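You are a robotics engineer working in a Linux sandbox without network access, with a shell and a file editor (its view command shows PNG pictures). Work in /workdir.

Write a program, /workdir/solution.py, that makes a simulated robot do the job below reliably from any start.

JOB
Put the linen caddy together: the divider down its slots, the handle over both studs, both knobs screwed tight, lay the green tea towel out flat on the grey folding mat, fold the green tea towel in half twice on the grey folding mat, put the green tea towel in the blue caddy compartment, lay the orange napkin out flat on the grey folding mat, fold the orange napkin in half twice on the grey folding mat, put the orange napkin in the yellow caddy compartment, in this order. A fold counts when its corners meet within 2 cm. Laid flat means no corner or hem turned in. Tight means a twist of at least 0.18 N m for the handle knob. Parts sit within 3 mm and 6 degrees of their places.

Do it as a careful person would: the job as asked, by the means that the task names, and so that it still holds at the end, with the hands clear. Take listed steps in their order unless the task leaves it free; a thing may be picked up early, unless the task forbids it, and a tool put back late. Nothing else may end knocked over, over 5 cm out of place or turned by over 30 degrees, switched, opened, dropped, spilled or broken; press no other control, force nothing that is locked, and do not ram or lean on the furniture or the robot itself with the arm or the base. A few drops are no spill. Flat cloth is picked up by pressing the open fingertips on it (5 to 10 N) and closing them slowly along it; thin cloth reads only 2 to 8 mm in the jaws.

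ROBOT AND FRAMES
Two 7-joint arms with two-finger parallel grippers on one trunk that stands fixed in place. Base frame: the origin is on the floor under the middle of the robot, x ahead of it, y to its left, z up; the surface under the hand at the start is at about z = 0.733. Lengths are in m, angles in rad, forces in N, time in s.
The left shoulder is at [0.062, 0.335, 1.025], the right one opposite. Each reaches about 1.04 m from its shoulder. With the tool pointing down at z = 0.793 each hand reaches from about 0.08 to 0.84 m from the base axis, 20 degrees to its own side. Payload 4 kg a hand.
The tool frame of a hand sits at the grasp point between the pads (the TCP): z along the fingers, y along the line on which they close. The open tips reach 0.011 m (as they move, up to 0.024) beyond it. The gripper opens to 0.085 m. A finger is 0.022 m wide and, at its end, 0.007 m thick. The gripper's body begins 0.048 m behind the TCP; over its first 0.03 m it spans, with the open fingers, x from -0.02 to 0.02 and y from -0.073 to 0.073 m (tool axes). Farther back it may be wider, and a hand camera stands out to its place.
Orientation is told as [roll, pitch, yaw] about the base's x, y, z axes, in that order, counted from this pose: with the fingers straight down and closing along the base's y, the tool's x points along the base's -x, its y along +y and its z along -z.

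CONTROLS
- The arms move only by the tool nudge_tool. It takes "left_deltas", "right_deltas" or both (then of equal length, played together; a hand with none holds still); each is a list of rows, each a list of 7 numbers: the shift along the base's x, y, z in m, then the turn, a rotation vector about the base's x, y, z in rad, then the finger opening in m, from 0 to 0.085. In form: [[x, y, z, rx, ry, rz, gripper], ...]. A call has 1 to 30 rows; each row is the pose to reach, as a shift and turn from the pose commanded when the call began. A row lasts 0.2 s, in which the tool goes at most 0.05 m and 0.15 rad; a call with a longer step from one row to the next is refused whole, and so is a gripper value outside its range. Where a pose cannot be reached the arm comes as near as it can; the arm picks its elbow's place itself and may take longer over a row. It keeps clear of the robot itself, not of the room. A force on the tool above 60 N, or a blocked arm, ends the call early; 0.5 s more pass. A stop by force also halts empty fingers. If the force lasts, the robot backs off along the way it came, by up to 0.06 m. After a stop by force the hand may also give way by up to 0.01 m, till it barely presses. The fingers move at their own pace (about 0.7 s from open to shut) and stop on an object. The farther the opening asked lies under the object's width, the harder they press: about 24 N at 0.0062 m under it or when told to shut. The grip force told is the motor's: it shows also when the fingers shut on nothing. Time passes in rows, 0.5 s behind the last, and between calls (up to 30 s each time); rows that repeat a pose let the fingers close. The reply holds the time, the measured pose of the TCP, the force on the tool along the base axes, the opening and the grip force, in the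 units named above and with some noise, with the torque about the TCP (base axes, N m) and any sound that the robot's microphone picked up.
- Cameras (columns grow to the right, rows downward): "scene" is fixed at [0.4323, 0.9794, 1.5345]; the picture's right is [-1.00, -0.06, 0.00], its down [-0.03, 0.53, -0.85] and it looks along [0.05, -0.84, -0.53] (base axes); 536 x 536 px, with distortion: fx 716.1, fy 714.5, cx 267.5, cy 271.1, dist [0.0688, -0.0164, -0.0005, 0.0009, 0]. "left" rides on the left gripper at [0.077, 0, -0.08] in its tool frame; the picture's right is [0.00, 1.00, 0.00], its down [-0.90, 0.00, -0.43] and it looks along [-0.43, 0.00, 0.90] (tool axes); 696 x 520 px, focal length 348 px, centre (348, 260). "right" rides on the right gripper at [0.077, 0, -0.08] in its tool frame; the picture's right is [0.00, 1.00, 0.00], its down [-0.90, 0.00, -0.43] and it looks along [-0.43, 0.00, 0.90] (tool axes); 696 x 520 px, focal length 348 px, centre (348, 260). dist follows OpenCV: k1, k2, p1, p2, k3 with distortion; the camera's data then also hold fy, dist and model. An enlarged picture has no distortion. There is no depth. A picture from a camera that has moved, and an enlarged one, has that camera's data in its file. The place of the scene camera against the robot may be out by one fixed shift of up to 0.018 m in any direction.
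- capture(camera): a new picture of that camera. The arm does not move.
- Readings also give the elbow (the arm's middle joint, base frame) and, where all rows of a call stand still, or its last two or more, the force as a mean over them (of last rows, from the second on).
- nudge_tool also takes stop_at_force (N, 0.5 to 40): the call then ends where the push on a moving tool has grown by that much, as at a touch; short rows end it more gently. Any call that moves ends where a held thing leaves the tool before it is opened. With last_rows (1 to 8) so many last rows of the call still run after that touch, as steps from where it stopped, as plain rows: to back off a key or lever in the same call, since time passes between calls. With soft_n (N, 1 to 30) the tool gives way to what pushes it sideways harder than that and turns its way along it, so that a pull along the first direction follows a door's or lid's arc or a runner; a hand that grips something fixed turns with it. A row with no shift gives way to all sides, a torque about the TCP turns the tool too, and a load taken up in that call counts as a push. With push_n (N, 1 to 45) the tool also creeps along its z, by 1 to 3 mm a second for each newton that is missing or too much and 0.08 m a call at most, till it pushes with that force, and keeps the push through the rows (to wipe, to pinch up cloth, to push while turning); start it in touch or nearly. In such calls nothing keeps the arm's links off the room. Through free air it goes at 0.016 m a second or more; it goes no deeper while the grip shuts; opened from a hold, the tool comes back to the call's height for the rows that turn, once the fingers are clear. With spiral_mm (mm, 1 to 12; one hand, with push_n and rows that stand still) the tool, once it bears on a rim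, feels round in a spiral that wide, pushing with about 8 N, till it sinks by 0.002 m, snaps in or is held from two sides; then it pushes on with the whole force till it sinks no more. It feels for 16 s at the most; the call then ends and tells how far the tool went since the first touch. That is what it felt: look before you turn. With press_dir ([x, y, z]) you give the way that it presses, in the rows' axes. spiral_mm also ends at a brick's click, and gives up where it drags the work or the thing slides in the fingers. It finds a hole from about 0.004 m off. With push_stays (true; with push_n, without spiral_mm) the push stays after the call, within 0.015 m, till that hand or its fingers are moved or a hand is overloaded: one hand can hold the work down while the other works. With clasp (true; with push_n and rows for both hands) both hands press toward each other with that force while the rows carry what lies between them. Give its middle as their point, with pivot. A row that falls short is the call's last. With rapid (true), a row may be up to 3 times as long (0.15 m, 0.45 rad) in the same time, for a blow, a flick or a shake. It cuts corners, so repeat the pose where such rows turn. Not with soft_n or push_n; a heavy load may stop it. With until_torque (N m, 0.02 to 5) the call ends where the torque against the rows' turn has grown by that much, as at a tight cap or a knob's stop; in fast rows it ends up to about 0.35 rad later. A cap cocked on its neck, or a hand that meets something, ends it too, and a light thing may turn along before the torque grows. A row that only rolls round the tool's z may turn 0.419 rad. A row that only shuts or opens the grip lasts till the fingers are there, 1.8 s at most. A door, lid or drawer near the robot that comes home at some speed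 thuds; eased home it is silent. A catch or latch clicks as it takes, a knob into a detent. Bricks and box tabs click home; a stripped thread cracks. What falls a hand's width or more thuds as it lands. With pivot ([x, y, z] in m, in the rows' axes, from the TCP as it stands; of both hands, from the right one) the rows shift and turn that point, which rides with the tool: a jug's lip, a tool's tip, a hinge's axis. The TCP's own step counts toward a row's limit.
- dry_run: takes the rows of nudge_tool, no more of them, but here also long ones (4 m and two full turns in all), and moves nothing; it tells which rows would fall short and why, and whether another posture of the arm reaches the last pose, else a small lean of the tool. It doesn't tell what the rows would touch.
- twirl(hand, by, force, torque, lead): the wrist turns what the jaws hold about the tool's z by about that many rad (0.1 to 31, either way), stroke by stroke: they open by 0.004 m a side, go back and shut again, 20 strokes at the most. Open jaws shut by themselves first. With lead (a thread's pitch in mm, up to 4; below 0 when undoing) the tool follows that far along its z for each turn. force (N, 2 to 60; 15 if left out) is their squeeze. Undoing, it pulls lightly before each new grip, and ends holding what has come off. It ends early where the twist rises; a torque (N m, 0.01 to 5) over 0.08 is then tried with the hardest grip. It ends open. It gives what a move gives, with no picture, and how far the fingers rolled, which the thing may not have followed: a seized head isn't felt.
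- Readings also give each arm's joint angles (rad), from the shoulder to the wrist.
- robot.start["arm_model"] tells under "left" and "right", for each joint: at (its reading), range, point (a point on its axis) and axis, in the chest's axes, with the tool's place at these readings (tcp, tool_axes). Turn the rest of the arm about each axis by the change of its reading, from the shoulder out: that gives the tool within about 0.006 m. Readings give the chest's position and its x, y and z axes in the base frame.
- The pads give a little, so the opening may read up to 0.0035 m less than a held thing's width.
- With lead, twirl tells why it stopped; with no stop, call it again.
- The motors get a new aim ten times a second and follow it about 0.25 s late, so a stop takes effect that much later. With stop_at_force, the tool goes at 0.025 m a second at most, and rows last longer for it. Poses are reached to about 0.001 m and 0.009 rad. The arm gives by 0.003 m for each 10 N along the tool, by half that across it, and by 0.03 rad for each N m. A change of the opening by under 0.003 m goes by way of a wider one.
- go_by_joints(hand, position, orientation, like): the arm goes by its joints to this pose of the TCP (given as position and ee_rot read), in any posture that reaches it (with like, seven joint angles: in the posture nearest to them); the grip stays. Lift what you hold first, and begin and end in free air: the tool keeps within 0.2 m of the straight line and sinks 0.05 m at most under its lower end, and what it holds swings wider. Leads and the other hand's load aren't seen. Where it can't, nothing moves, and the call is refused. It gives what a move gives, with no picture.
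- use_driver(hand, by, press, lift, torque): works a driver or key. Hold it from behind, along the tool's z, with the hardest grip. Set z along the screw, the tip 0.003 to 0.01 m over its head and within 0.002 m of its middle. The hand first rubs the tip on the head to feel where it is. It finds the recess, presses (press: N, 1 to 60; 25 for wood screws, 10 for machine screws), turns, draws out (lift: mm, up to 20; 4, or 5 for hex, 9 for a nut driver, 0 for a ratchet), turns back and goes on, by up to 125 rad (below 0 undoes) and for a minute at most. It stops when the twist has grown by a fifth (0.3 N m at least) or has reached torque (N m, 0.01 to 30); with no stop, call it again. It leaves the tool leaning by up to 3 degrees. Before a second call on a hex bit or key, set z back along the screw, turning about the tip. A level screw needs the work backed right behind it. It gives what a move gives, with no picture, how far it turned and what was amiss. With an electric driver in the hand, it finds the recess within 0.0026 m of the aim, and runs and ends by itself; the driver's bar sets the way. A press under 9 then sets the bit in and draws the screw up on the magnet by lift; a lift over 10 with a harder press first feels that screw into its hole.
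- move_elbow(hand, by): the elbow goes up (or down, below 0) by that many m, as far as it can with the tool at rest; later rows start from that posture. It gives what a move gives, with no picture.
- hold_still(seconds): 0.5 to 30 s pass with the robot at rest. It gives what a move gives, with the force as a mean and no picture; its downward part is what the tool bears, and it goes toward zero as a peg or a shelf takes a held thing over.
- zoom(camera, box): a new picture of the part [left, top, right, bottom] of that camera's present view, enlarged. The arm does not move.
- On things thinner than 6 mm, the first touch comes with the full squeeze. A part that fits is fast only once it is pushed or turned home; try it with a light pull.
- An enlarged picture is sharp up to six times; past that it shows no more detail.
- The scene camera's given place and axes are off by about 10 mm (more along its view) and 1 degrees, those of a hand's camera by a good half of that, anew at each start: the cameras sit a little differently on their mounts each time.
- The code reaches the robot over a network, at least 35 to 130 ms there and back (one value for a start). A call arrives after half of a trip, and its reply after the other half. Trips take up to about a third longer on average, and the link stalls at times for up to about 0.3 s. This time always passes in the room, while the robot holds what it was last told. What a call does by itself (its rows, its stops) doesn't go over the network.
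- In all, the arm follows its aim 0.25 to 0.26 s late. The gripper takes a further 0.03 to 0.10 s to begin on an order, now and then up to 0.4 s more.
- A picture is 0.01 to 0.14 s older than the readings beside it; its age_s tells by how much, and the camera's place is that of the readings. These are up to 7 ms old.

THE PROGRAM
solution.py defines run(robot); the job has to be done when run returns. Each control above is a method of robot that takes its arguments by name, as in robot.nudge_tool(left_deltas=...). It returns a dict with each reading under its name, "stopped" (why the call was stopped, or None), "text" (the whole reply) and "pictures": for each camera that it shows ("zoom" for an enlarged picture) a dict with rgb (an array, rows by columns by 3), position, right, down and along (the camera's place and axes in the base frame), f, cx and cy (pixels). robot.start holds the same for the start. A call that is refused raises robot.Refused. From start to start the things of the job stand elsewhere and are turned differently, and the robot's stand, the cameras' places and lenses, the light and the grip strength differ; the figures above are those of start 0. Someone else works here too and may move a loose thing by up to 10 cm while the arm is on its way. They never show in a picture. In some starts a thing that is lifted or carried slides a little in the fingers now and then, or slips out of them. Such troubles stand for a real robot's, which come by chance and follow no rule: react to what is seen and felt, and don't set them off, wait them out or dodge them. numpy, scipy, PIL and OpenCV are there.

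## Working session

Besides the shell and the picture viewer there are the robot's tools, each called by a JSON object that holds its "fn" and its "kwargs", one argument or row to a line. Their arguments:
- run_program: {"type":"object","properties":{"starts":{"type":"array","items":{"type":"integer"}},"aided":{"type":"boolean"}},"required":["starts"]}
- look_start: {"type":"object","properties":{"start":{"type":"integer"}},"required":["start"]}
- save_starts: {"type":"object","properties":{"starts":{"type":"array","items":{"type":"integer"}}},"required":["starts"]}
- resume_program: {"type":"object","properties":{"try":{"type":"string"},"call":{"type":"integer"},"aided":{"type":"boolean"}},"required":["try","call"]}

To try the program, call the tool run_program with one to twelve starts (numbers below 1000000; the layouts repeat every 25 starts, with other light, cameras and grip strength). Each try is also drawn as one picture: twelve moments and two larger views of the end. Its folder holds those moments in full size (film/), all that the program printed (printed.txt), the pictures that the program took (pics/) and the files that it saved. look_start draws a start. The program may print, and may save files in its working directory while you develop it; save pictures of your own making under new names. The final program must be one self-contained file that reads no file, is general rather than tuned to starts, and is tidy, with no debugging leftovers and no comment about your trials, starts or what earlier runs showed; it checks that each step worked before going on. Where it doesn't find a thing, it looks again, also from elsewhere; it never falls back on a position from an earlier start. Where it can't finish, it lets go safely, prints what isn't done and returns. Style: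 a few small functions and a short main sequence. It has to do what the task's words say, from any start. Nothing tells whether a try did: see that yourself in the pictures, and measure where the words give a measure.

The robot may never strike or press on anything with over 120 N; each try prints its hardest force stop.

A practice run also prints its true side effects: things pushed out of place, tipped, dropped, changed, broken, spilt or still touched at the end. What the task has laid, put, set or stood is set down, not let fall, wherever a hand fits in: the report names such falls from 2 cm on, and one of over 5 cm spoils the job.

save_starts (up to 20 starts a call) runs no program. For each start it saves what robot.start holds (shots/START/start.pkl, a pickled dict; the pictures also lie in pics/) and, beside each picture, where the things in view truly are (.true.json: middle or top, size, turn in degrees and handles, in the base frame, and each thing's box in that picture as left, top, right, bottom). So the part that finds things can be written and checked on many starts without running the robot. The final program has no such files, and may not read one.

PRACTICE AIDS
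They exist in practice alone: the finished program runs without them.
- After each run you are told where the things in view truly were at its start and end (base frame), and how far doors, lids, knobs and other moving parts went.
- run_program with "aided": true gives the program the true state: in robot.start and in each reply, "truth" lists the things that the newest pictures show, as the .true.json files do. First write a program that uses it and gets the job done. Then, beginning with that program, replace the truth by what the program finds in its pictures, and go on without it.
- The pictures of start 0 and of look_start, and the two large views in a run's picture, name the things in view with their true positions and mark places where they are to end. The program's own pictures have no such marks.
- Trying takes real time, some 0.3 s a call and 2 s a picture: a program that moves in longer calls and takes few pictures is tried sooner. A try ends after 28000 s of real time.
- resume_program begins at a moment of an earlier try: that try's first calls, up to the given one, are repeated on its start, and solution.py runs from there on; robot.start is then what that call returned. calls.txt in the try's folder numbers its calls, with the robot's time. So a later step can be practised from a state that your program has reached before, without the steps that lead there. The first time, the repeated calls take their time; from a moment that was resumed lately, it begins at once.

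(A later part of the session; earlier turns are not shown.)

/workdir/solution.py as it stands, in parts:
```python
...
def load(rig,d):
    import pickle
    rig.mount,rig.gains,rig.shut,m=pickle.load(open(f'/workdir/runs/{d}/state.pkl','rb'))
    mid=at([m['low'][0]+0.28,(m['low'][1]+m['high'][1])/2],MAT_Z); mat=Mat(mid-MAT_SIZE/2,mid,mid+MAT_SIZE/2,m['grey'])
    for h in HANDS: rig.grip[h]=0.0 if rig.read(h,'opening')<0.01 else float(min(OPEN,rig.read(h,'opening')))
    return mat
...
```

```bash
cd /workdir && cat src/d_cloth.py
```

```text
# ---------------------------------------------------------------- seeing cloth

Cloth = namedtuple("Cloth", "name colour width length floor")
TOWEL = Cloth("green tea towel", "green", 0.29, 0.41, "blue")
NAPKIN = Cloth("orange napkin", "orange", 0.31, 0.31, "yellow")
# Its place on the outline, where its hems would meet, where the cloth really ends, the way inward, and its angle.
Corner = namedtuple("Corner", "index point tip inward angle")


class Shape:
    """A cloth's outline on the table, in even steps, counter-clockwise."""
    STEP = 0.002

    def __init__(self, outline):
        area = cv2.contourArea(np.float32(outline[:, :2]), oriented=True)
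        outline = gaussian_filter1d(outline[::1 if area > 0 else -1], 1.5, axis=0, mode="wrap")
        run = np.r_[0, np.cumsum(apart(outline[1:], outline[:-1]))]
        self.outline = np.column_stack([np.interp(np.arange(0, run[-1], self.STEP), run, c) for c in outline.T])
        self.area, self.middle = abs(area), self.outline.mean(axis=0)

    def stretch(self, index, start, end):
        steps = np.rint(np.linspace(start, end, 50) / self.STEP).astype(int)
        return self.outline.take(index + steps, axis=0, mode="wrap")

    def run(self, start, end):
        return (end - start) % len(self.outline) * self.STEP

    def corner(self, index, after=0.09, before=0.09):
        hems = [self.stretch(index, 0.03, max(after, 0.04)), self.stretch(index, -0.03, -max(before, 0.04))]
        (a, b), (u, v) = [h.mean(axis=0) for h in hems], [unit(np.polyfit(range(len(h)), h, 1)[0]) for h in hems]
        angle = (heading(v) - heading(u) + 0.5) % (2 * np.pi) - 0.5
        point = a + u * np.cross(b - a, v)[2] / np.sin(angle) if 1 < angle < 2.2 else self.outline[index]
        inward, near = toward(heading(u) + angle / 2), self.stretch(index, -0.05, 0.05)
        aside = np.abs(np.cross(near - point, inward)[:, 2])
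        depth = ((near - point) @ inward)[aside < aside.min() + 0.008].min()
        return Corner(index, point, point + inward * depth, inward, angle)

    def corners(self):
        """All places where the outline turns sharply outward."""
        chords = (np.roll(self.outline, -40, axis=0) - np.roll(self.outline, -10, axis=0)) @ [1, 1j, 0]
        turn = gaussian_filter1d((np.angle(chords / np.roll(chords, 50)) + 2.2) % (2 * np.pi) - 2.2, 5, mode="wrap")
        return [self.corner(i) for i in np.flatnonzero((turn == maximum_filter1d(turn, 41, mode="wrap")) & (turn > 0.9))]

    def quad(self):
        """The near left, near right, far right and far left corners of the four-sided figure that fits."""
        turn = wrapped(heading(Box(self.outline).along), np.pi / 2)
        ends = [np.argmax(gaussian_filter1d(self.outline @ toward(turn + eighth * np.pi / 4), 10, mode="wrap"))
                for eighth in (3, 5, 7, 1)]
        return [self.corner(end, self.run(end, ends[i - 3]) - 0.03, self.run(ends[i - 1], end) - 0.03)
                for i, end in enumerate(ends)]

    def sides(self):
        """The lengths of that figure's near, right, far and left sides."""
        points = np.array([corner.point for corner in self.quad()])
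        return apart(points, np.roll(points, -1, axis=0))

    def stray(self):
        """How far the outline strays from that figure."""
        figure = np.float32([corner.point[:2] * 1000 for corner in self.quad()])
        return max(abs(cv2.pointPolygonTest(figure, tuple(p), True)) for p in self.outline[:, :2] * 1000) / 1000


def cloth_in(plan, cloth, mat, low, high):
    """The shape of the cloth between two corners of the table, or None. On the mat, its pale stripes count in."""
    points = plan.points(np.moveaxis(np.indices(plan.seen.shape), 0, -1))
    dyed = opened(coloured(plan.rgb, cloth.colour) & between(points, low, high) & plan.seen, 1)
    pale = plan.rgb[..., :2].max(axis=2) > np.minimum(1.09 * plan.rgb[..., 2], 175)
    pale &= between(points, mat.low + 0.005, mat.high - 0.005)
    mask = closed(dyed | shrunk(pale, 2) & ~shrunk(~dyed, 12), 5)
    for outline in plan.outlines(mask)[:1]:
        shape = Shape(outline)
        shape.whole = np.sum(~shrunk(plan.seen, 3)[plan.cells(outline)]) < 5
        shape.plan, shape.mask = plan, mask
        if shape.area > 0.004:
            return shape
    return None


def find_cloth(rig, mat, cloth, near):
    """The cloth's shape, if possible from a view that shows all of it."""
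    shape, low, high = None, mat.low - [0.05, 0.01, 0], mat.high + [0.03, 0.35, 0]
    rig.park(LEFT)
    for yaw, height in ((np.pi, 0.5), (np.pi, 0.58), (0.5 * np.pi, 0.55), (1.5 * np.pi, 0.55)):
        plan = Plan(rig.look(RIGHT, at(near, MAT_Z), height, yaw, 0.33), (low + high) / 2 + 0.003 * UP, 0.41, 0.0015)
        shape = cloth_in(plan, cloth, mat, low, high) or shape
        if shape and shape.whole:
            break
        near = shape.middle if shape else mat.middle + 0.1 * ASIDE
    if shape is None:
        raise Failed(f"the {cloth.name} is nowhere to be seen")
    return shape


# ---------------------------------------------------------------- handling cloth

LEAN = [1.0]  # DEV
INSIDE, OUTSIDE, TILT = 0.03, 0.012, 0.05  # how the fingertips stand astride an edge that they pinch


def room(mat, p):
    """How far a hand at this pose is from the wall behind the mat and from the caddy beside it."""
    balls = hull_of(p)
    handle = np.maximum((balls - at([mat.middle[0] + 0.01, mat.low[1] - 0.02], 0.875)), [-1, 0, 0])
    rim = np.maximum(balls - at([0, mat.low[1] - 0.015], 0.777), 0)[:, 1:]
    free = [mat.high[0] + 0.035 - balls[:, 0], np.linalg.norm(handle, axis=1) - 0.022, np.linalg.norm(rim, axis=1)]
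    return (np.min(free, axis=0) - HULL[:, 3]).min()


def tips_at(hand, point, height, yaw, lean=(0, 0)):
    """The pose with the fingertips at this height over a point of the mat."""
    return reaching(hand, at(point, MAT_Z + height), yaw, lean, offset=(0, 0, TIP))


def stances(hand, mat, point, inward, turn=0.0, tilt=0.0):
    """Poses with the fingertips on a point and closing this way, that leave the wrist this turn; each with its cost."""
    low = heading(point - SHOULDER[hand]) + 0.3
    for lean, yaw in product(np.arange(-0.6, 0.61, 0.1), heading(inward) + np.pi * np.arange(-1.5, 3)):
        if low < min(yaw, yaw + turn) and max(yaw, yaw + turn) < low + 5.68:
            p = pose(at(point, MAT_Z), yaw, inward * tilt + np.cross(UP, inward) * lean)
            p = shifted(p, -axes_of(p)[:, 2] * TIP)
            if reaches(hand, p) and room(mat, p) > 0.005:
                yield abs(lean) + 10 * max(0.025 - room(mat, p), 0), p


def hold_of(corner):
    """Where the inner fingertip goes to pinch a corner."""
    short = (corner.tip - corner.point) @ corner.inward
    return corner.tip + corner.inward * np.clip(INSIDE - short, 0.018, INSIDE)


def grips(mat, corners, turns):
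    """The pairs of stances in which the hands can pinch their corners together, each with its cost."""
    options = [list(stances(h, mat, hold_of(corners[h]), corners[h].inward, turns[h], TILT)) for h in HANDS]
    for (a, left), (b, right) in product(*options):
        if gap(left, right) > 0.02:
            yield a + b, {LEFT: left, RIGHT: right}


def cheapest(options):
    best = min(options, key=lambda option: option[0], default=None)
    if best is None:
        raise Failed("the cloth lies where the hands cannot get at it")
    return best[1]


def touch_down(rig, hand, stance, opening):
    back = -axes_of(stance)[:, 2]
    rig.travel({hand: shifted(stance, 0.06 * back)}, opening, clear=0.9)
    rig.move({hand: shifted(stance, 0.018 * UP)}, speed=0.1)
    if apart(rig.pose(hand), stance) > 0.01 or rig.move({hand: shifted(stance, -0.02 * UP)}, stop_at_force=3):
        raise Failed("the arm does not get to the cloth")


def pinch(rig, hand, stance, inward, opening=INSIDE + OUTSIDE):
    """Presses the inner fingertip on the cloth, and draws the other up to it along the table."""
    across = axes_of(stance)[:, 1]
    slide = across * np.sign(across @ inward) * opening / 2
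    touch_down(rig, hand, shifted(stance, -slide), opening)
    rows = [[*map(float, slide * part), 0.0, 0.0, 0.0, opening * (1 - part)] for part in np.arange(-2, 7).clip(0) / 6]
    rig.call("nudge_tool", push_n=6, **{f"{hand}_deltas": rows})
    rig.grip[hand] = 0.0
    if not 0.0004 < rig.width(hand) < 0.012:
        raise Failed("the pinch took no cloth")


def pinch_both(rig, corners, poses):
    """The nearer hand goes first, since the other arm has to reach over it."""
    for hand in sorted(HANDS, key=lambda h: poses[h][0] + 0.05 * SIDE[h]):
        if hand == LEFT and rig.grip[RIGHT]:
            rig.park(RIGHT)
        pinch(rig, hand, poses[hand], corners[hand].inward)


def holding(hand, point, height, yaw, hem, turn, most):
    """The pose, turned off the yaw of a hanging cloth, that holds a corner with no slack in the hem running that way."""
    lean = min(LEAN[0] * np.arccos(min(np.sqrt(0.5) / np.cos(turn), 1)), most)
    return tips_at(hand, point, height, yaw + turn, toward(heading(hem) + turn) * lean)


def let_go(rig, hands):
    rig.fingers(hands, 0.045)
    rig.go({hand: shifted(rig.pose(hand), -0.06 * axes_of(rig.pose(hand))[:, 2]) for hand in hands})


def smooth(rig, mat, corner):
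    """Strokes a curled tip outward, just clear of the cloth, and presses it down."""
    start = corner.tip + corner.inward * 0.04
    hand, stance = cheapest((cost + 0.2 * (h == LEFT), (h, p)) for h in HANDS
                            for cost, p in stances(h, mat, corner.point, corner.inward))
    rig.park(OTHER[hand])
    touch_down(rig, hand, shifted(stance, start - corner.point), 0)
    here, stroke = rig.pose(hand), corner.point + corner.inward * 0.008 - start
    rig.go({hand: [shifted(here, 0.005 * UP), shifted(here, stroke + 0.005 * UP)]}, speed=0.04)
    rig.lower(hand, MAT_Z, 3)
    rig.go({hand: shifted(rig.pose(hand), 0.05 * UP)})


# ---------------------------------------------------------------- laying a cloth out flat

SLANT = unit([0.45, -0.89, 0])  # the line along which a cloth is drawn out, clear of the caddy and the other cloth


def near_left(mat, cloth):
    """Where a cloth that is laid out has its near left corner."""
    return at([max(mat.low[0] + 0.025, min(0.39, mat.high[0] - 0.06 - cloth.length)), mat.high[1] - 0.025])


def draw_out(rig, mat, cloth, shape):
    """Lifts the cloth by a pinch of its top layer and trails it onto the mat, so that corners come free."""
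    depth = cv2.distanceTransform(np.uint8(binary_fill_holes(shape.mask)), cv2.DIST_L2, 5) * shape.plan.step
    points = shape.plan.points(np.argwhere(depth > min(0.025, 0.8 * depth.max())))
    point = points[np.argmin(apart(points, mat.middle - 0.1 * AHEAD + np.random.normal(0, 0.05, 3)))]
    across = np.cross(UP, unit(at(point - SHOULDER[RIGHT])))
    pinch(rig, RIGHT, cheapest(stances(RIGHT, mat, point + across * 0.02, across)), across, 0.04)
    drop, end, yaw = np.hypot(cloth.width, cloth.length), near_left(mat, TOWEL) + [0.29, -0.28, 0], rig.pose(RIGHT)[3]
    rig.go({RIGHT: [tips_at(RIGHT, point, 0.7 * drop, yaw), tips_at(RIGHT, end - SLANT * (drop + 0.07), drop, 3.6)]})
    rig.go({RIGHT: [tips_at(RIGHT, end - SLANT * back, up, 3.6) for back, up in ((0.25, 0.25), (0.03, 0.08), (0, 0.01))]})
    let_go(rig, [RIGHT])
    return end - SLANT * drop * 0.4


def doubt(shape, cloth, a, b):
    """How unlike the two ends of one hem these corners look."""
    run, chord = shape.run(a.index, b.index), apart(a.tip, b.tip)
    length = min(abs(run - cloth.width), abs(run - cloth.length) + 0.1 * shape.area / (cloth.width * cloth.length))
    return length / 0.04 + (run - chord) / 0.05 + (abs(a.angle - np.pi / 2) + abs(b.angle - np.pi / 2)) / 0.5


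def hem_grips(mat, cloth, shape):
    """The ways to take the likelier hems: cost, then the hands' corners, stances and turns to hold the hem across."""
    pairs = [(a, b) for a, b in permutations(shape.corners(), 2) if apart(a.tip, b.tip) > 0.19]
    for pair in [pair for pair in pairs if doubt(shape, cloth, *pair) < 4.5]:
        for same_side_up, (a, b) in enumerate((pair, pair[::-1])):
            swing = wrapped(np.pi / 2 - heading(a.tip - b.tip))
            corners = {LEFT: a, RIGHT: b}
            turns = {h: swing + wrapped(-heading(c.inward) - swing, np.pi) for h, c in corners.items()}
            if abs(swing + heading(a.tip + b.tip)) < 1.85:
                for cost, poses in grips(mat, corners, {h: turns[h] + SIDE[h] * np.pi / 4 for h in HANDS}):
                    yield doubt(shape, cloth, *pair) + cost + same_side_up + 0.3 * abs(swing), (corners, poses, turns)


def pull_taut(rig, longest):
    """Draws the hands apart till the cloth between them is taut; how far apart the fingertips end."""
    left, right = rig.pose(LEFT), rig.pose(RIGHT)
    more = unit(left[:3] - right[:3]) * (longest - apart(left, right))
    if rig.move({LEFT: shifted(left, more)}, speed=0.015, stop_at_force=1.2):
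        raise Failed("the cloth does not come taut between the hands")
    return apart(*(p[:3] + axes_of(p)[:, 2] * TIP for p in map(rig.pose, HANDS)))


def lay_by_hem(rig, mat, cloth, corners, poses, turns):
    """Lets the cloth hang from both hands, stretches it and lays it down away from the robot."""
    def hands(span, way):
        wide = min(span, 0.385)
        right = np.maximum(near_left(mat, cloth) - ASIDE * (0.015 + wide), [0, mat.low[1] + 0.08, 0])
        places = {LEFT: right + ASIDE * wide, RIGHT: right + AHEAD * np.sqrt(span ** 2 - wide ** 2)}
        return {h: [holding(h, places[h] + AHEAD * ahead, up, poses[h][3] + turns[h], -SIDE[h] * ASIDE, SIDE[h] * turn,
                            4 * up) for ahead, up, turn in way] for h in HANDS}
    pinch_both(rig, corners, poses)
    rig.go({hand: tips_at(hand, poses[hand], 0.2, poses[hand][3], poses[hand][4:]) for hand in HANDS})
    rig.go(hands(max(0.2, apart(*poses.values()) - 0.01), [(0.0, cloth.length + 0.04, 0)]))
    span = pull_taut(rig, np.hypot(cloth.width, cloth.length) + 0.03) - 0.006
    drop = min(cloth.length, cloth.width * cloth.length / (span + 0.035))
    rig.go(hands(span, [(-0.09, drop + 0.01, 0)]), speed=0.1)
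    rig.go(hands(span, [(0.06, drop - 0.08, 0.1), (drop - 0.17, 0.13, 0.4), (drop - 0.12, 0.08, 0.65),
                        (drop - 0.06, 0.026, np.pi / 4), (drop - 0.02, 0.008, np.pi / 4)]), speed=0.15)
    let_go(rig, HANDS)
    return near_left(mat, cloth) + [drop / 2, -span / 2, 0]


def spread_out(mat, cloth, shape):
    """Whether the cloth lies square in its place, open but for its tips."""
    goal = near_left(mat, cloth) + np.array([[0, 0, 0], [0, -1, 0], [1, -1, 0], [1, 0, 0]]) * [cloth.length, cloth.width, 0]
    points = np.array([corner.point for corner in shape.quad()])
    return (shape.area > 0.93 * cloth.width * cloth.length and apart(points, goal).max() < 0.05
            and np.all((points > mat.low)[:, :2] & (points < mat.high)[:, :2]))


def lay_flat(rig, mat, cloth):
    """Each laying frees the corners that hang lowest, and the next one takes the cloth by these."""
    near, strokes = mat.middle + 0.25 * ASIDE, 0
    for _ in range(14):
        shape = find_cloth(rig, mat, cloth, near)
        near, share = shape.middle, shape.area / (cloth.width * cloth.length)
        curled = [corner for corner in shape.quad() if (corner.tip - corner.point) @ corner.inward > 0.01]
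        if spread_out(mat, cloth, shape) and not curled and share > 0.965 and shape.stray() < 0.012:
            return shape
        try:
            if share > 0.9 and curled and strokes < 2:
                strokes += 1
                for corner in curled:
                    smooth(rig, mat, corner)
                continue
            strokes = 0
            ways = list(hem_grips(mat, cloth, shape)) if share > 0.3 and near[1] < mat.high[1] else []
            near = lay_by_hem(rig, mat, cloth, *cheapest(ways)) if ways else draw_out(rig, mat, cloth, shape)
        except Failed as trouble:
            print(f"Trying again: {trouble}.")
            let_go(rig, HANDS)
    raise Failed(f"the {cloth.name} does not come to lie flat")


# ---------------------------------------------------------------- folding and stowing

ARC = ((0.1, 0.13, 0.3, 0.25), (0.3, 0.33, 0.5, 0.6), (0.5, 0.49, 0.5, 0.6), (0.7, 0.38, 0.7, 0.5), (0.87, 0.2, 0.9, 0.3), (1, 0, 1, 0))  # along and up, as shares of the way


def fold(rig, mat, corners, goals, lean, height):
    """Carries a corner in each hand over to the corner that it is to meet."""
    turns = {h: wrapped(heading(-goals[h].inward) - heading(corners[h].inward)) for h in HANDS}
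    poses, paths = cheapest(grips(mat, corners, turns)), {}
    pinch_both(rig, corners, poses)
    for hand in HANDS:
        start = hold_of(corners[hand])
        way = goals[hand].point + goals[hand].inward * (apart(start, corners[hand].point) - 0.006) - start
        hem = unit(goals[OTHER[hand]].point - goals[hand].point)
        paths[hand] = [tips_at(hand, start + way * along, height + up * np.linalg.norm(way), poses[hand][3] + turns[hand] * turn,
                               hem * max(lean, LEAN[0] * tilt)) for along, up, turn, tilt in ARC]
    rig.go(paths, speed=0.11)
    let_go(rig, HANDS)


def fold_twice(rig, mat, cloth, shape):
    near_l, near_r, far_r, far_l = shape.quad()
    fold(rig, mat, {LEFT: far_l, RIGHT: far_r}, {LEFT: near_l, RIGHT: near_r}, 0, 0.009)
    shape = find_cloth(rig, mat, cloth, shape.middle - AHEAD * cloth.length / 4)
    for corner in shape.quad()[:2]:
        smooth(rig, mat, corner)
    shape = find_cloth(rig, mat, cloth, shape.middle)
    near_l, near_r, far_r, far_l = shape.quad()
    fold(rig, mat, {LEFT: near_l, RIGHT: far_l}, {LEFT: near_r, RIGHT: far_r}, 0.85 - 1.5 * cloth.length, 0.016)
    shape = find_cloth(rig, mat, cloth, shape.middle - ASIDE * cloth.width / 4)
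    smooth(rig, mat, shape.quad()[1])
    return find_cloth(rig, mat, cloth, shape.middle)


def stow(rig, mat, cloth, shape):
    """Takes the packet by its spine and draws it over the caddy's rim, so that it settles flat in its compartment."""
    floor = search(rig, f"{cloth.floor} compartment", lambda view: floor_in(view, cloth.floor))
    floor = floor_in(rig.look(RIGHT, floor.middle, 0.38, 0.5 * np.pi, 0.1), cloth.floor) or floor
    near_l, near_r, far_r, far_l = shape.quad()
    inward = np.cross(unit(far_l.point - near_l.point), UP)
    start = (near_l.point + far_l.point) / 2 + inward * 0.04
    stance = cheapest((cost + abs(p[3] - np.pi), p) for cost, p in stances(RIGHT, mat, start, inward, 0, TILT))
    pinch(rig, RIGHT, stance, inward, 0.06)
    end = floor.middle + [0.01 * np.sign(floor.middle[0] - mat.middle[0]), 0.03 - cloth.width / 4, 0]
    rig.go({RIGHT: [tips_at(RIGHT, start + inward * 0.08, 0.11, stance[3]), tips_at(RIGHT, start + inward * 0.1, 0.15, np.pi)]
            + [tips_at(RIGHT, end + ASIDE * back, up, np.pi) for back, up in ((0.22, 0.15), (0.18, 0.125), (0.1, 0.085), (0.04, 0.05), (0, 0.02))]}, speed=0.1)
    rig.fingers([RIGHT], 0.04)
    rig.go({RIGHT: shifted(rig.pose(RIGHT), 0.1 * UP)})
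    return floor
```

```bash
cd /workdir && cat dev/hooks.py dev/build.sh dev/last.sh; echo ------; cat dev/m_t.py; echo ------; cat dev/m_f.py; echo ------; cat dev/m_s.py; echo -----; cat dev/m_p.py; echo ----; cat dev/m_r.py
```

```text
import sys, time, traceback, functools; sys.path.insert(0,'/workdir/dev')
from util import Log
RB=None
def note(*a): RB.note(*a)
def start(robot):
    global RB
    RB=Log(robot); return Rig(RB)
def finish(): print(round(time.time()-RB.t0),'s',' '*3000)
K=[0]
def save(rgb,tag):
    cv2.imwrite(f'v{K[0]:02d}_{tag}.png',np.uint8(np.clip(rgb,0,255))[...,::-1]); K[0]+=1
def TC(cloth): return np.array(RB.truth[cloth.name]['own_corners'])
import pickle
def draw(shape,cloth,tag,marks=()):
    pl=shape.plan; im=np.ascontiguousarray(np.uint8(pl.rgb.clip(0,255)))
    P=lambda p:tuple(int(c) for c in pl.cells(np.asarray(p))[::-1])
    for c in (shape.corners() if shape.stray()>0.025 else shape.quad()): cv2.line(im,P(c.tip-c.inward*0.005),P(c.tip-c.inward*0.025),(0,0,255),1)
    for c in marks: cv2.line(im,P(c.tip-c.inward*0.005),P(c.tip-c.inward*0.025),(255,255,0),3)
    if cloth.name in RB.truth:
        for c in TC(cloth): cv2.circle(im,P(c),4,(255,0,255),2)
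        tag+=f"_o{RB.truth[cloth.name]['lies_open']:.2f}"
    tag+=f"_a{shape.area/cloth.width/cloth.length:.2f}"
    r,c=pl.cells(shape.middle); h=170; r=int(np.clip(r,h,len(im)-h)); c=int(np.clip(c,h,len(im)-h))
    pickle.dump(dict(outline=shape.outline,rgb=np.uint8(pl.rgb.clip(0,255)),corner=pl.corner,step=pl.step,truth=RB.truth.get(cloth.name),cloth=tuple(cloth)),open(f's{K[0]:02d}.pkl','wb'))
    save(im[r-h:r+h,c-h:c+h],tag)
_pinch=pinch
def pinch(rig,hand,*a,**k):
    try: return _pinch(rig,hand,*a,**k)
    finally: print(f'{hand[0]}{rig.width(hand)*1000:.1f}',end=' ')
_taut=pull_taut
def pull_taut(*a):
    r=_taut(*a); print(f't{r*100:.0f}',end=' '); return r
def quick(rig,seat=True):
    del PROBES[9:]
    """calibration and an aided assembly without screwing"""
    for h in HANDS: rig.park(h); rig.ease(h)
    mat=search(rig,'mat',mat_in); rig.gains[RIGHT]=125/mat.grey
    for h in (RIGHT,LEFT): retry(3,calibrate,rig,mat,h)
    rig.fingers(HANDS,0); rig.fingers(HANDS,0)
    for h in HANDS: rig.shut[h]=float(rig.read(h,'opening'))
    RB.f.write(f'# cal {rig.mount[RIGHT]*1000} {rig.gains[RIGHT]}\n')
    import pickle; pickle.dump((rig.mount,rig.gains,rig.shut,mat._asdict()),open('state.pkl','wb'))
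    for part,n,dy in ((DIVIDER,'caddy divider',0),(HANDLE,'caddy handle',0),(KNOB,'handle knob0',-0.117),(KNOB,'handle knob1',0.117)):
        for k in range(4):
            if k or part is DIVIDER: rig.look(RIGHT,mat.middle-0.1*ASIDE,0.55,np.pi)
            if n not in RB.truth: break
            t=RB.truth[n]; p=np.array(t['centre']); yaw=4.71 if part is KNOB else wrist_yaw(RIGHT,p,np.radians(t['yaw']),4.71)
            if p[1]<mat.low[1] or p[2]<0.7: break
            try:
                g=reaching(RIGHT,at(p,part.take_z if p[2]>0.75 or not k else 0.758),yaw); rig.travel({RIGHT:shifted(g,0.04*UP)},OPEN if t['tilt'] else part.width+0.024)
                if apart(RB.truth[n]['centre'],p)>0.002: continue
                rig.go({RIGHT:g}); rig.settle(RIGHT,g); rig.fingers([RIGHT],0)
                if rig.width(RIGHT)<0.005: raise Failed('empty')
                c=RB.truth['linen caddy']; a=np.radians(c['yaw']+90); place=np.array(c['centre'])+toward(a)*0.02+toward(a+np.pi/2)*dy
                if seat and k<2 and not t['tilt']: seat_part(rig,part,rig.pose(RIGHT),place,1.5*np.pi+a)
                else: rig.travel({RIGHT:reaching(RIGHT,np.array([mat.low[0]-0.07,-0.65,0.85]),4.71)}); rig.fingers([RIGHT],OPEN)
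                break
            except Failed as e: print(n,str(e)[-40:])
    note('assembled')
    return mat
def load(rig,d):
    import pickle
    rig.mount,rig.gains,rig.shut,m=pickle.load(open(f'/workdir/runs/{d}/state.pkl','rb'))
    mid=at([m['low'][0]+0.28,(m['low'][1]+m['high'][1])/2],MAT_Z); mat=Mat(mid-MAT_SIZE/2,mid,mid+MAT_SIZE/2,m['grey'])
    for h in HANDS: rig.grip[h]=0.0 if rig.read(h,'opening')<0.01 else float(min(OPEN,rig.read(h,'opening')))
    return mat
def snap(rig,point,size=0.05,cam='scene',tag=''):
    p=RB._r.start['pictures'].get('scene') if cam=='scene' and 'scene' in RB._r.start.get('pictures',{}) else None
    if p is None:
        if cam!='scene' or not hasattr(snap,'p'): p=RB.capture(camera=cam)['pictures'][cam]
        if cam=='scene': p=snap.p=getattr(snap,'p',p)
    l=np.array([p[k] for k in('right','down','along')])@(np.array(point)-p['position']); u=np.array([p['cx'],p['cy']])+p['f']*l[:2]/l[2]; r=max(p['f']*size/l[2],12)
    H,W=p['rgb'].shape[:2]; u=np.clip(u,r,[W-r,H-r])
    save(RB.zoom(camera=cam,box=[int(u[0]-r),int(u[1]-r),int(u[0]+r),int(u[1]+r)])['pictures']['zoom']['rgb'],f'{RB.n}{tag}')
_find=find_cloth
def meet(cloth):
    T=TC(cloth); D=np.linalg.norm(T[:,None]-T,axis=2); o=RB.truth[cloth.name]['lies_open']
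    if D.max()<0.1: return f'_m{D.max()*1000:.0f}'
    m=np.sort(D,axis=1)[:,1]
    return f'_m{m[T[:,1].argmax()]*1000:.0f},{m[T[:,1].argmin()]*1000:.0f}' if m.max()<0.06 else ''
def find_cloth(rig,mat,cloth,near):
    s=_find(rig,mat,cloth,near)
    if cloth.name in RB.truth:
        print(f"|{K[0]}@{RB.n} o{RB.truth[cloth.name]['lies_open']*100:.0f}{meet(cloth)}",end=' '); draw(s,cloth,meet(cloth))
    else: print(f"|{K[0]}@{RB.n}",end=' '); draw(s,cloth,'')
    return s
def auto(rig,run='042'):
    """loads the calibration of the try that this run resumes"""
    import glob,re
    p=list(RB.start['right_position']); t=RB.start['t']; best=None
    for f in glob.glob(f'/workdir/runs/{run}_start*/log.txt'):
        for l in open(f):
            m=re.match(r'\d+ t=([\d.]+).* R p(\[.*?\])',l)
            if m:
                e=abs(float(m.group(1))-t)*0.001+np.abs(np.array(eval(m.group(2)))-p).sum()
                if best is None or e<best[0]: best=(e,f.split('/')[-2])
    print(best[1]); return load(rig,best[1])
def tipsnap(rig,hand,tag='',size=0.04):
    p=rig.pose(hand); snap(rig,p[:3]+axes_of(p)[:,2]*TIP,size,hand,hand[0]+tag)
def ordered(cloth):
    T=TC(cloth); return [int(np.argmax(T@v)) for v in ([-1,1,0],[-1,-1,0],[1,-1,0],[1,1,0])]
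def mm(v): return np.rint(np.asarray(v)*1000).astype(int).tolist()
def held(rig,cloth,h):
    p=rig.pose(h); A=axes_of(p); tip=p[:3]+A[:,2]*TIP; T=TC(cloth); return mm((T[np.argmin(np.linalg.norm(T-tip,axis=1))]-tip)@A)
#!/bin/bash
# build.sh [devmain.py] : concatenates src into solution.py (with the dev main if given)
cd /workdir
cat src/[a-y]_*.py > solution.py
[ -f src/z_main.py ] && cat src/z_main.py >> solution.py
[ -n "$1" ] && cat dev/hooks.py $1 >> solution.py
python -m py_compile solution.py
#!/bin/bash
# last.sh n cols width : prints and montages the newest n runs
cd /workdir
ds=$(ls -dt runs/* | head -${1:-1} | sort -V)
for d in $ds; do echo $d; sed "s/, /,/g; s/  */ /g" $d/printed.txt | cut -c1-${W:-260}; done
f=$(for d in $ds; do ls $d/v*.png 2>/dev/null; done)
[ -n "$f" ] && dev/mont.py view/a.png ${2:-4} ${3:-420} $f
date
------
def run(robot):
    rig=start(robot)
    try:
        mat=quick(rig)
        for cloth in (TOWEL,NAPKIN):
            shape=lay_flat(rig,mat,cloth); print('FLAT')
            shape=fold_twice(rig,mat,cloth,shape); floor=stow(rig,mat,cloth,shape)
            v=rig.look(RIGHT,floor.middle,0.35,np.pi/2,0.2); save(Plan(v,floor.middle,0.17).rgb,meet(cloth)); print('IN',meet(cloth),RB.truth[cloth.name]['top_z'])
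    except Exception: traceback.print_exc(file=sys.stdout,limit=0)
    finish()
------
def pinch2(rig, hand, stance, inward, opening, push=6, n=6):
    across = axes_of(stance)[:, 1]
    slide = across * np.sign(across @ inward) * opening / 2
    touch_down(rig, hand, shifted(stance, -slide), opening)
    rows = [[*map(float, slide * part), 0.0, 0.0, 0.0, opening * (1 - part)] for part in np.arange(-3, n+1).clip(0) / n]
    rig.call("nudge_tool", push_n=push, **{f"{hand}_deltas": rows})
    rig.grip[hand] = 0.0; print(f'{hand[0]}{rig.width(hand)*1000:.1f}',end=' ')
def arc(hand, stance, start, end, inward, lean, excess, share, slack):
    way=unit(end-start); D=apart(start,end); hem=np.cross(UP,way); out=[]
    for along,up,slope in ((0.04,0.04,1.2),(D/2,D/2-0.005,1.57),(0.6*D,0.4*D+excess,1.65),(D-0.04,0.04+excess,1.9),(D-0.012,0.012+excess,2.4),(D,0.009,np.pi)):
        yaw=np.arctan2((inward@hem)*np.cos(slope),inward@way); tilt=np.arcsin((inward@hem)*np.sin(slope))*share
        out.append(tips_at(hand,start+way*along+hem*np.sign(inward@hem)*slack*np.sin(slope),up,stance[3]+yaw-wrapped(heading(inward)-heading(way)),toward(heading(hem)+yaw)*tilt+lean))
    return out
def fold_c(rig, mat, cloth, corners, goals, P):
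    poses,paths,ways={}, {}, {}
    for h in HANDS:
        c,g=corners[h],goals[h]; p=P[h]; way=unit(g.point-c.point); hem=np.cross(UP,way)
        skew=wrapped(heading(c.inward)-heading(way)); ways[h]=inward=toward(heading(way)+skew*p['skew'])
        off=c.inward*p['mid']+inward*(p['ins']-p['mid']); start=c.point+off
        end=g.point+g.inward*p['depth']
        poses[h]=cheapest((cost+2*np.linalg.norm(q[4:]-p['lean'][:2])+(toward(q[3])@(corners[OTHER[h]].point-c.point)<0),q) for cost,q in stances(h,mat,start,inward,-2*skew*p['skew'],p['tilt']))
        paths[h]=arc(h,poses[h],c.point+c.inward*p['depth'],end,inward,np.array(p['lean']),p['excess'],p['share'],p['slack'])
    print('gap',mm([gap(*poses.values())]+[gap(a,b) for a,b in zip(*paths.values())]),end=' ')
    rig.park(RIGHT)
    for h in HANDS: pinch2(rig,h,poses[h],ways[h],P[h]['open'])
    for h in HANDS: tipsnap(rig,h,'pinch'); print(held(rig,cloth,h),end=' ')
    rig.go(paths,speed=0.11); print([v[:70] for k,v in rig.last.items() if 'reach' in k],end=' ')
    for h in HANDS: tipsnap(rig,h,'end'); print(held(rig,cloth,h),end=' ')
    rig.fingers(HANDS,0.045)
    rig.go({hand: shifted(rig.pose(hand), 0.06*UP) for hand in HANDS})
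def run(robot):
    rig=start(robot)
    try:
        mat=auto(rig); rig.view(RIGHT)
        cloth=max((TOWEL,NAPKIN),key=lambda c:RB.truth.get(c.name,{}).get('lies_open',0))
        shape=_find(rig,mat,cloth,np.array(RB.truth[cloth.name]['centre'])); o=ordered(cloth); T0=TC(cloth)[o]
        near_l, near_r, far_r, far_l = q = shape.quad(); print('seen',[mm(t-c.point)[:2] for t,c in zip(T0,q)])
        fold_c(rig,mat,cloth,{LEFT: far_l, RIGHT: far_r}, {LEFT: near_l, RIGHT: near_r},{h:P1 for h in HANDS})
        def report():
            T=TC(cloth)[o]; print('top-bot',mm(T[3]-T[0]),mm(T[2]-T[1]),'botmove',mm(T[0]-T0[0]),mm(T[1]-T0[1]),'sides',mm(shape.sides()))
        print(); shape=find_cloth(rig,mat,cloth,shape.middle-AHEAD*0.09); report()
        for corner in shape.quad()[:2]: smooth(rig, mat, corner)
        shape=find_cloth(rig,mat,cloth,shape.middle); report(); T0=TC(cloth)[o]
        near_l, near_r, far_r, far_l = shape.quad()
        fold_c(rig,mat,cloth,{LEFT: near_r, RIGHT: far_r}, {LEFT: near_l, RIGHT: far_l},P2)
        def report():
            T=TC(cloth)[o]; print('Tl,Tr,Br',mm(T[[3,2,1]]-T[0]),'botmove',mm(T[0]-T0[0]),'sides',mm(shape.sides()))
        print(); shape=find_cloth(rig,mat,cloth,shape.middle+ASIDE*0.07); report()
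        smooth(rig, mat, shape.quad()[0])
        shape=find_cloth(rig,mat,cloth,shape.middle); report()
    except Exception: traceback.print_exc(file=sys.stdout,limit=-3)
    finish()
P1=dict(skew=1,mid=0,ins=0.028,open=0.040,tilt=0.05,depth=0.012,lean=[0,0,0],excess=0.019,share=0,slack=0.008)
P2={LEFT:dict(skew=1,mid=0,ins=0.034,open=0.046,tilt=0.06,depth=0.016,lean=[0.2,-0.45,0],excess=0.026,share=0,slack=0.006),
    RIGHT:dict(skew=1,mid=0,ins=0.03,open=0.042,tilt=0.06,depth=0.016,lean=[0,0,0],excess=0.026,share=0,slack=0.006)}
------
def run(robot):
    rig=start(robot)
    try:
        mat=load(rig,SRC); cloth=CL; rig.view(RIGHT)
        shape=_find(rig,mat,cloth,np.array(RB.truth[cloth.name]['centre'])); o=np.argsort(TC(cloth)[:,2])
        rel=lambda: mm(TC(cloth)[o[1:]]-TC(cloth)[o[0]])
        floor = search(rig, f"{cloth.floor} compartment", lambda view: floor_in(view, cloth.floor))
        q = [c.point for c in shape.quad()]; print(EDGE,FR,rel(),meet(cloth)); a,b=q[EDGE],q[EDGE-3]; drop=shape.sides()[[EDGE-1,EDGE-3]].mean()
        inward = np.cross(UP,unit(b-a))
        begin = a+(b-a)*FR + inward * DEEP
        stance = cheapest((cost + 0.1*abs(p[3] - YAW), p) for cost, p in stances(RIGHT, mat, begin, inward, 0, TL))
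        pinch(rig, RIGHT, stance, inward, DEEP+0.012); print(rel()); tipsnap(rig,RIGHT,size=0.08)
        turn=-wrapped(heading(inward),np.pi/2); back=toward(heading(inward)+turn); yaw=stance[3]+turn; free=drop-DEEP
        end = floor.middle - back*(drop/2-DEEP+0.008) + (b-a)*(FR-0.5)
        rig.go({RIGHT:[tips_at(RIGHT,begin+inward*free*0.7,free,stance[3]),tips_at(RIGHT,begin+inward*free*0.7,free+0.08,yaw)]},speed=0.1); print(meet(cloth),end=' '); snap(rig,rig.pose(RIGHT)[:3]+[0,0,-0.1],0.16)
        rig.go({RIGHT:[tips_at(RIGHT,end+back*(free-0.07)+ASIDE*0.2,free+0.08,yaw),tips_at(RIGHT,end+back*(free-0.07),free+0.08,yaw),tips_at(RIGHT,end+back*free,free+0.025,yaw)]},speed=0.12); print(meet(cloth),end=' ')
        rig.go({RIGHT:[tips_at(RIGHT,end+back*r,u,yaw) for r,u in((free-0.02,free),(free-0.06,free-0.025),(0.03,0.055),(0,0.018))]},speed=0.08); print(rel()); snap(rig,floor.middle,0.16)
        rig.fingers([RIGHT], 0.03)
        rig.go({RIGHT: shifted(rig.pose(RIGHT), 0.1 * UP)})
        v=rig.look(RIGHT,floor.middle,0.35,np.pi/2,0.2); save(Plan(v,floor.middle,0.17).rgb,meet(cloth)); print('IN',meet(cloth),RB.truth[cloth.name]['top_z'],rel())
    except Exception: traceback.print_exc(file=sys.stdout,limit=-1)
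    finish()
-----
def pinch2(rig, hand, stance, inward, opening, push, share=1.0, n=6):
    across = axes_of(stance)[:, 1]
    slide = across * np.sign(across @ inward) * opening / 2
    touch_down(rig, hand, shifted(stance, -slide), opening)
    rows = [[*map(float, slide * part*share), 0.0, 0.0, 0.0, opening * (1 - part)] for part in np.arange(-3, n+1).clip(0) / n]
    rig.call("nudge_tool", push_n=push, **{f"{hand}_deltas": rows})
    rig.grip[hand] = 0.0
def run(robot):
    rig=start(robot)
    try:
        mat=auto(rig); rig.view(RIGHT)
        cloth=max((TOWEL,NAPKIN),key=lambda c:RB.truth.get(c.name,{}).get('lies_open',0)); o=ordered(cloth)
        for ins,out,tilt,push in VARIANTS:
          print(ins,out,tilt,push)
          for k in (2,0,3,1):
            shape=_find(rig,mat,cloth,np.array(RB.truth[cloth.name]['centre'])); c=shape.quad()[k]; z0=TC(cloth)[o[k]][2]
            st=cheapest(stances(RIGHT,mat,c.point+c.inward*ins,c.inward,0,tilt))
            pinch2(rig,RIGHT,st,c.inward,ins+out,push); tipsnap(rig,RIGHT); p=rig.pose(RIGHT); h0=held(rig,cloth,RIGHT)
            rig.go({RIGHT:[shifted(p,0.003*UP),shifted(p,0.003*UP-c.inward*0.035)]},speed=0.06)
            p=rig.pose(RIGHT); tip=p[:3]+axes_of(p)[:,2]*TIP; T=TC(cloth)[o]
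            print(' ',k,'z0',mm(z0-.734),'w%.1f'%(rig.width(RIGHT)*1000),'held',h0,'depth',mm(np.hypot(cloth.width,cloth.length)-apart(tip,T[k-2])),end=' ')
            rig.go({RIGHT:shifted(p,0.006*UP)}); let_go(rig,[RIGHT]); T=TC(cloth)[o]; print('after',mm([np.hypot(cloth.width,cloth.length)-apart(T[k],T[k-2]),T[k][2]-.734]))
    except Exception: traceback.print_exc(file=sys.stdout,limit=-3)
    finish()
----
SRC,CL,EDGE,FR,DEEP,TL,YAW='042_start11',TOWEL,0,0.45,0.04,0.08,1.6
def run(robot):
    rig=start(robot)
    try:
        mat=load(rig,SRC); cloth=CL; rig.view(RIGHT)
        shape=_find(rig,mat,cloth,np.array(RB.truth[cloth.name]['centre'])); o=np.argsort(TC(cloth)[:,2])
        rel=lambda: mm(TC(cloth)[o[1:]]-TC(cloth)[o[0]])
        floor = search(rig, f"{cloth.floor} compartment", lambda view: floor_in(view, cloth.floor))
        q = [c.point for c in shape.quad()]; print(EDGE,FR,rel(),meet(cloth)); a,b=q[EDGE],q[EDGE-3]; drop=shape.sides()[[EDGE-1,EDGE-3]].mean()
        inward = np.cross(UP,unit(b-a))
        begin = a+(b-a)*FR + inward * DEEP
        stance = cheapest((cost + 0.1*abs(p[3] - YAW), p) for cost, p in stances(RIGHT, mat, begin, inward, 0, TL))
        pinch(rig, RIGHT, stance, inward, DEEP+0.012); print(rel()); tipsnap(rig,RIGHT,size=0.08)
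        turn=-wrapped(heading(inward),np.pi/2); back=toward(heading(inward)+turn); yaw=stance[3]+turn; free=drop-DEEP
        end = floor.middle - back*(drop/2-DEEP+0.008) + (b-a)*(FR-0.5)
        rig.go({RIGHT:[tips_at(RIGHT,begin+inward*free*0.7,free,stance[3]),tips_at(RIGHT,begin+inward*free*0.7,free+0.08,yaw)]},speed=0.1); print(meet(cloth),end=' '); snap(rig,rig.pose(RIGHT)[:3]+[0,0,-0.1],0.16)
        rig.go({RIGHT:[tips_at(RIGHT,end+back*(free-0.07)+ASIDE*0.2,free+0.08,yaw),tips_at(RIGHT,end+back*(free-0.07),free+0.08,yaw),tips_at(RIGHT,end+back*free,free+0.025,yaw)]},speed=0.12); print(meet(cloth),end=' ')
        rig.go({RIGHT:[tips_at(RIGHT,end+back*r,u,yaw) for r,u in((free-0.02,free),(free-0.06,free-0.025),(0.03,0.055),(0,0.018))]},speed=0.08); print(rel()); snap(rig,floor.middle,0.16)
        rig.fingers([RIGHT], 0.03)
        rig.go({RIGHT: shifted(rig.pose(RIGHT), 0.1 * UP)})
        v=rig.look(RIGHT,floor.middle,0.35,np.pi/2,0.2); save(Plan(v,floor.middle,0.17).rgb,meet(cloth)); print('IN',meet(cloth),RB.truth[cloth.name]['top_z'],rel())
    except Exception: traceback.print_exc(file=sys.stdout,limit=-1)
    finish()
```

```bash
cd /workdir && ls runs | tail -30; ls runs/058* | head; df -h /workdir | tail -1; cat start0/pics/000_scene.true.json 2>/dev/null | head -60; ls shots | head -30
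```

```text
037_start3
037_start6
038_start6
039_start6
040_start1
040_start11
040_start13
040_start3
041_start9
042_start11
042_start13
042_start4
042_start6
042_start9
043_start11
044_start11
045_start11
046_start11
047_start11
048_start11
049_start11
050_start11
051_start11
052_start11
053_start11
054_start11
055_start13
056_start11
057_start11
058_start11
calls.txt
film
film.png
log.txt
pics
printed.txt
solution.py
v00_13r.png
v01_16.png
v02_19.png
/dev/vda        252G  3.1G   79G   4% /
0
1
10
11
12
13
14
15
16
17
18
19
2
20
21
22
23
24
3
4
5
6
7
8
9
```

```bash
cd /workdir && cat dev/util.py dev/mont.py; python - <<'E'
import pickle,glob
d=pickle.load(open(sorted(glob.glob('runs/055_start13/s0*.pkl'))[-1],'rb')); print(d['truth'])
E
head -c 1500 runs/056_start11/printed.txt; tail -22 runs/056_start11/solution.py | cut -c1-260; grep -c . runs/042_start11/calls.txt; tail -2 runs/042_start11/calls.txt
```

```text
import time, numpy as np
np.set_printoptions(precision=4, suppress=True, linewidth=200)
class Log:
    """wraps robot; logs each call compactly"""
    def __init__(self, robot, level=1):
        self._r=robot; self.start=robot.start; self.Refused=robot.Refused; self.n=0; self.level=level
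        self.truth={}; self._upd(robot.start); self.f=open('log.txt','w'); self.t0=time.time(); self.t=0
    def _upd(self,r):
        k=0
        for t in r.get('truth') or []:
            n=t['name']
            if n=='handle knob': n+=str(k); k+=1
            self.truth[n]=t
    def __getattr__(self,name):
        fn=getattr(self._r,name)
        def f(**a):
            t=time.time()
            try: r=fn(**a)
            except self.Refused as e:
                self.n+=1; print(self.n,name,'REFUSED',e,file=self.f,flush=True); raise
            self.n+=1; self._upd(r); self.t=r.get('t',self.t)
            hs=[h for h in('left','right') if h+'_deltas' in a or a.get('hand')==h]
            o={k:(len(v) if 'deltas' in k else (np.round(v,3).tolist() if not isinstance(v,(str,bool)) else v)) for k,v in a.items()}
            s=f"{self.n} t={self.t} ({time.time()-t:.1f}s) {name} {o}"
            for h in hs:
                if h+'_position' in r: s+=f" | {h[0].upper()} p{r[h+'_position']} r{r[h+'_ee_rot']} F{r[h+'_contact_force']} M{r[h+'_moment']} o{r[h+'_opening']} g{r[h+'_grasp_force']} q7={r[h+'_joint angles'][6]}"
            std=('stopped','text','t','truth','pictures','taken','chest position','chest axes')
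            ex={k:v for k,v in r.items() if k not in std and not any(k==h+'_'+w for h in('left','right') for w in('position','ee_rot','contact_force','moment','opening','grasp_force','joint angles','elbow')) and 'joints allow' not in k}
            if r['stopped']: s+=f" STOP:{r['stopped']}"
            if ex and name!='zoom': s+=f" {ex}"
            print(s.replace(', ',','),file=self.f,flush=True)
            return r
        return f
    def note(self,*a):
        print(f'[{self.n} t={self.t}]',*a); print('#',*a,file=self.f,flush=True)
#!/usr/bin/env python3
"""mont.py out cols width files..."""
import sys, cv2, numpy as np, os
def mont(files, cols, w, label=True):
    ims=[]
    for f in files:
        im=cv2.imread(f) if isinstance(f,str) else f
        h=int(round(im.shape[0]*w/im.shape[1]))
        im=cv2.resize(im,(w,h),interpolation=cv2.INTER_AREA if w<im.shape[1] else cv2.INTER_CUBIC)
        if label and isinstance(f,str):
            t='/'.join(p for p in f.split('/')[-3:] if p not in('pics','runs'))[:-4].replace('_start','s').replace('__','_').replace('0.','.')
            cv2.putText(im,t,(3,13),0,0.42,(0,0,0),3); cv2.putText(im,t,(3,13),0,0.42,(0,255,255),1)
        ims.append(im)
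    H=max(i.shape[0] for i in ims)
    ims=[np.pad(i,((0,H-i.shape[0]),(0,0),(0,0))) for i in ims]
    while len(ims)%cols: ims.append(np.zeros_like(ims[0]))
    return np.vstack([np.hstack(ims[r:r+cols]) for r in range(0,len(ims),cols)])
if __name__=='__main__':
    cv2.imwrite(sys.argv[1],mont(sys.argv[4:],int(sys.argv[2]),int(sys.argv[3])))
{'name': 'green tea towel', 'centre': [0.472, -0.087, 0.735], 'corners': [[0.356, 0.038, 0.742], [0.38, -0.238, 0.743], [0.595, -0.223, 0.742], [0.554, 0.072, 0.732]], 'top_z': 0.747, 'own_corners': [[0.364, 0.042, 0.734], [0.411, -0.246, 0.734], [0.38, -0.238, 0.743], [0.356, 0.038, 0.742]], 'lies_open': 0.53}
|0@3 o26_m30 [[-20, -10, -1], [-16, -8, 12], [-6, -28, 9]]
r5.1 [[-18, -13, -1], [-15, -10, 12], [-8, -32, 9]]
[[-18, -12, 0], [-14, -10, 13], [-13, -38, 9]]
[[-18, -12, -1], [-14, -11, 14], [-14, -38, 7]]
[[-14, -14, 9], [-12, -8, 18], [-16, -35, 49]]
[[-16, -17, 0], [-12, -21, 15], [-19, -51, 8]]
[[-16, -18, 0], [-13, -22, 15], [-19, -52, 6]]
IN _m55 0.763 [[-17, -17, 1], [-13, -21, 16], [-20, -51, 5]]
52 s                                                                                                                                                                                                                                                                                                                                                                                                                                                                                                                                                                                                                                                                                                                                                                                                                                                                                                                                                                                                                                                                                                                                def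 held(rig,cloth,h):
    p=rig.pose(h); A=axes_of(p); tip=p[:3]+A[:,2]*TIP; T=TC(cloth); return mm((T[np.argmin(np.linalg.norm(T-tip,axis=1))]-tip)@A)
def run(robot):
    rig=start(robot)
    try:
        mat=load(rig,'042_start11'); cloth=TOWEL; rig.view(RIGHT)
        shape=find_cloth(rig,mat,cloth,np.array(RB.truth[cloth.name]['centre']))
        rel=lambda: mm(TC(cloth)-TC(cloth)[3])[:3]
        floor = search(rig, f"{cloth.floor} compartment", lambda view: floor_in(view, cloth.floor))
        near_l, near_r, far_r, far_l = shape.quad(); print(rel())
        inward = np.cross(UP,unit(far_r.point - near_r.point))
        begin = (near_r.point + far_r.point) / 2 + inward * 0.035
        stance = cheapest((cost + abs(p[3] - np.pi), p) for cost, p in stances(RIGHT, mat, begin, inward, 0, 0.08))
        pinch(rig, RIGHT, stance, inward, 0.05); print(rel()); tipsnap(rig,RIGHT,size=0.08)
        end = floor.middle + [0.01 * np.sign(floor.middle[0] - mat.middle[0]), -0.075, 0]
        for back, up in ((0.24,0.06),(0.2, 0.08), (0.12, 0.07), (0.05, 0.045), (0, 0.016)):
            rig.go({RIGHT: tips_at(RIGHT, end + ASIDE * back, up, np.pi)}, speed=0.1); snap(rig,rig.pose(RIGHT)[:3]+[0,0.05,-0.04],0.16); print(rel())
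        rig.fingers([RIGHT], 0.03)
        rig.go({RIGHT: shifted(rig.pose(RIGHT), 0.1 * UP)})
        v=rig.look(RIGHT,floor.middle,0.35,np.pi/2,0.2); save(Plan(v,floor.middle,0.17).rgb,meet(cloth)); print('IN',meet(cloth),RB.truth[cloth.name]['top_z'],rel())
    except Exception: traceback.print_exc(file=sys.stdout,limit=-1)
    finish()
394
393 873.3 s nudge_tool
394 873.4 s capture
```

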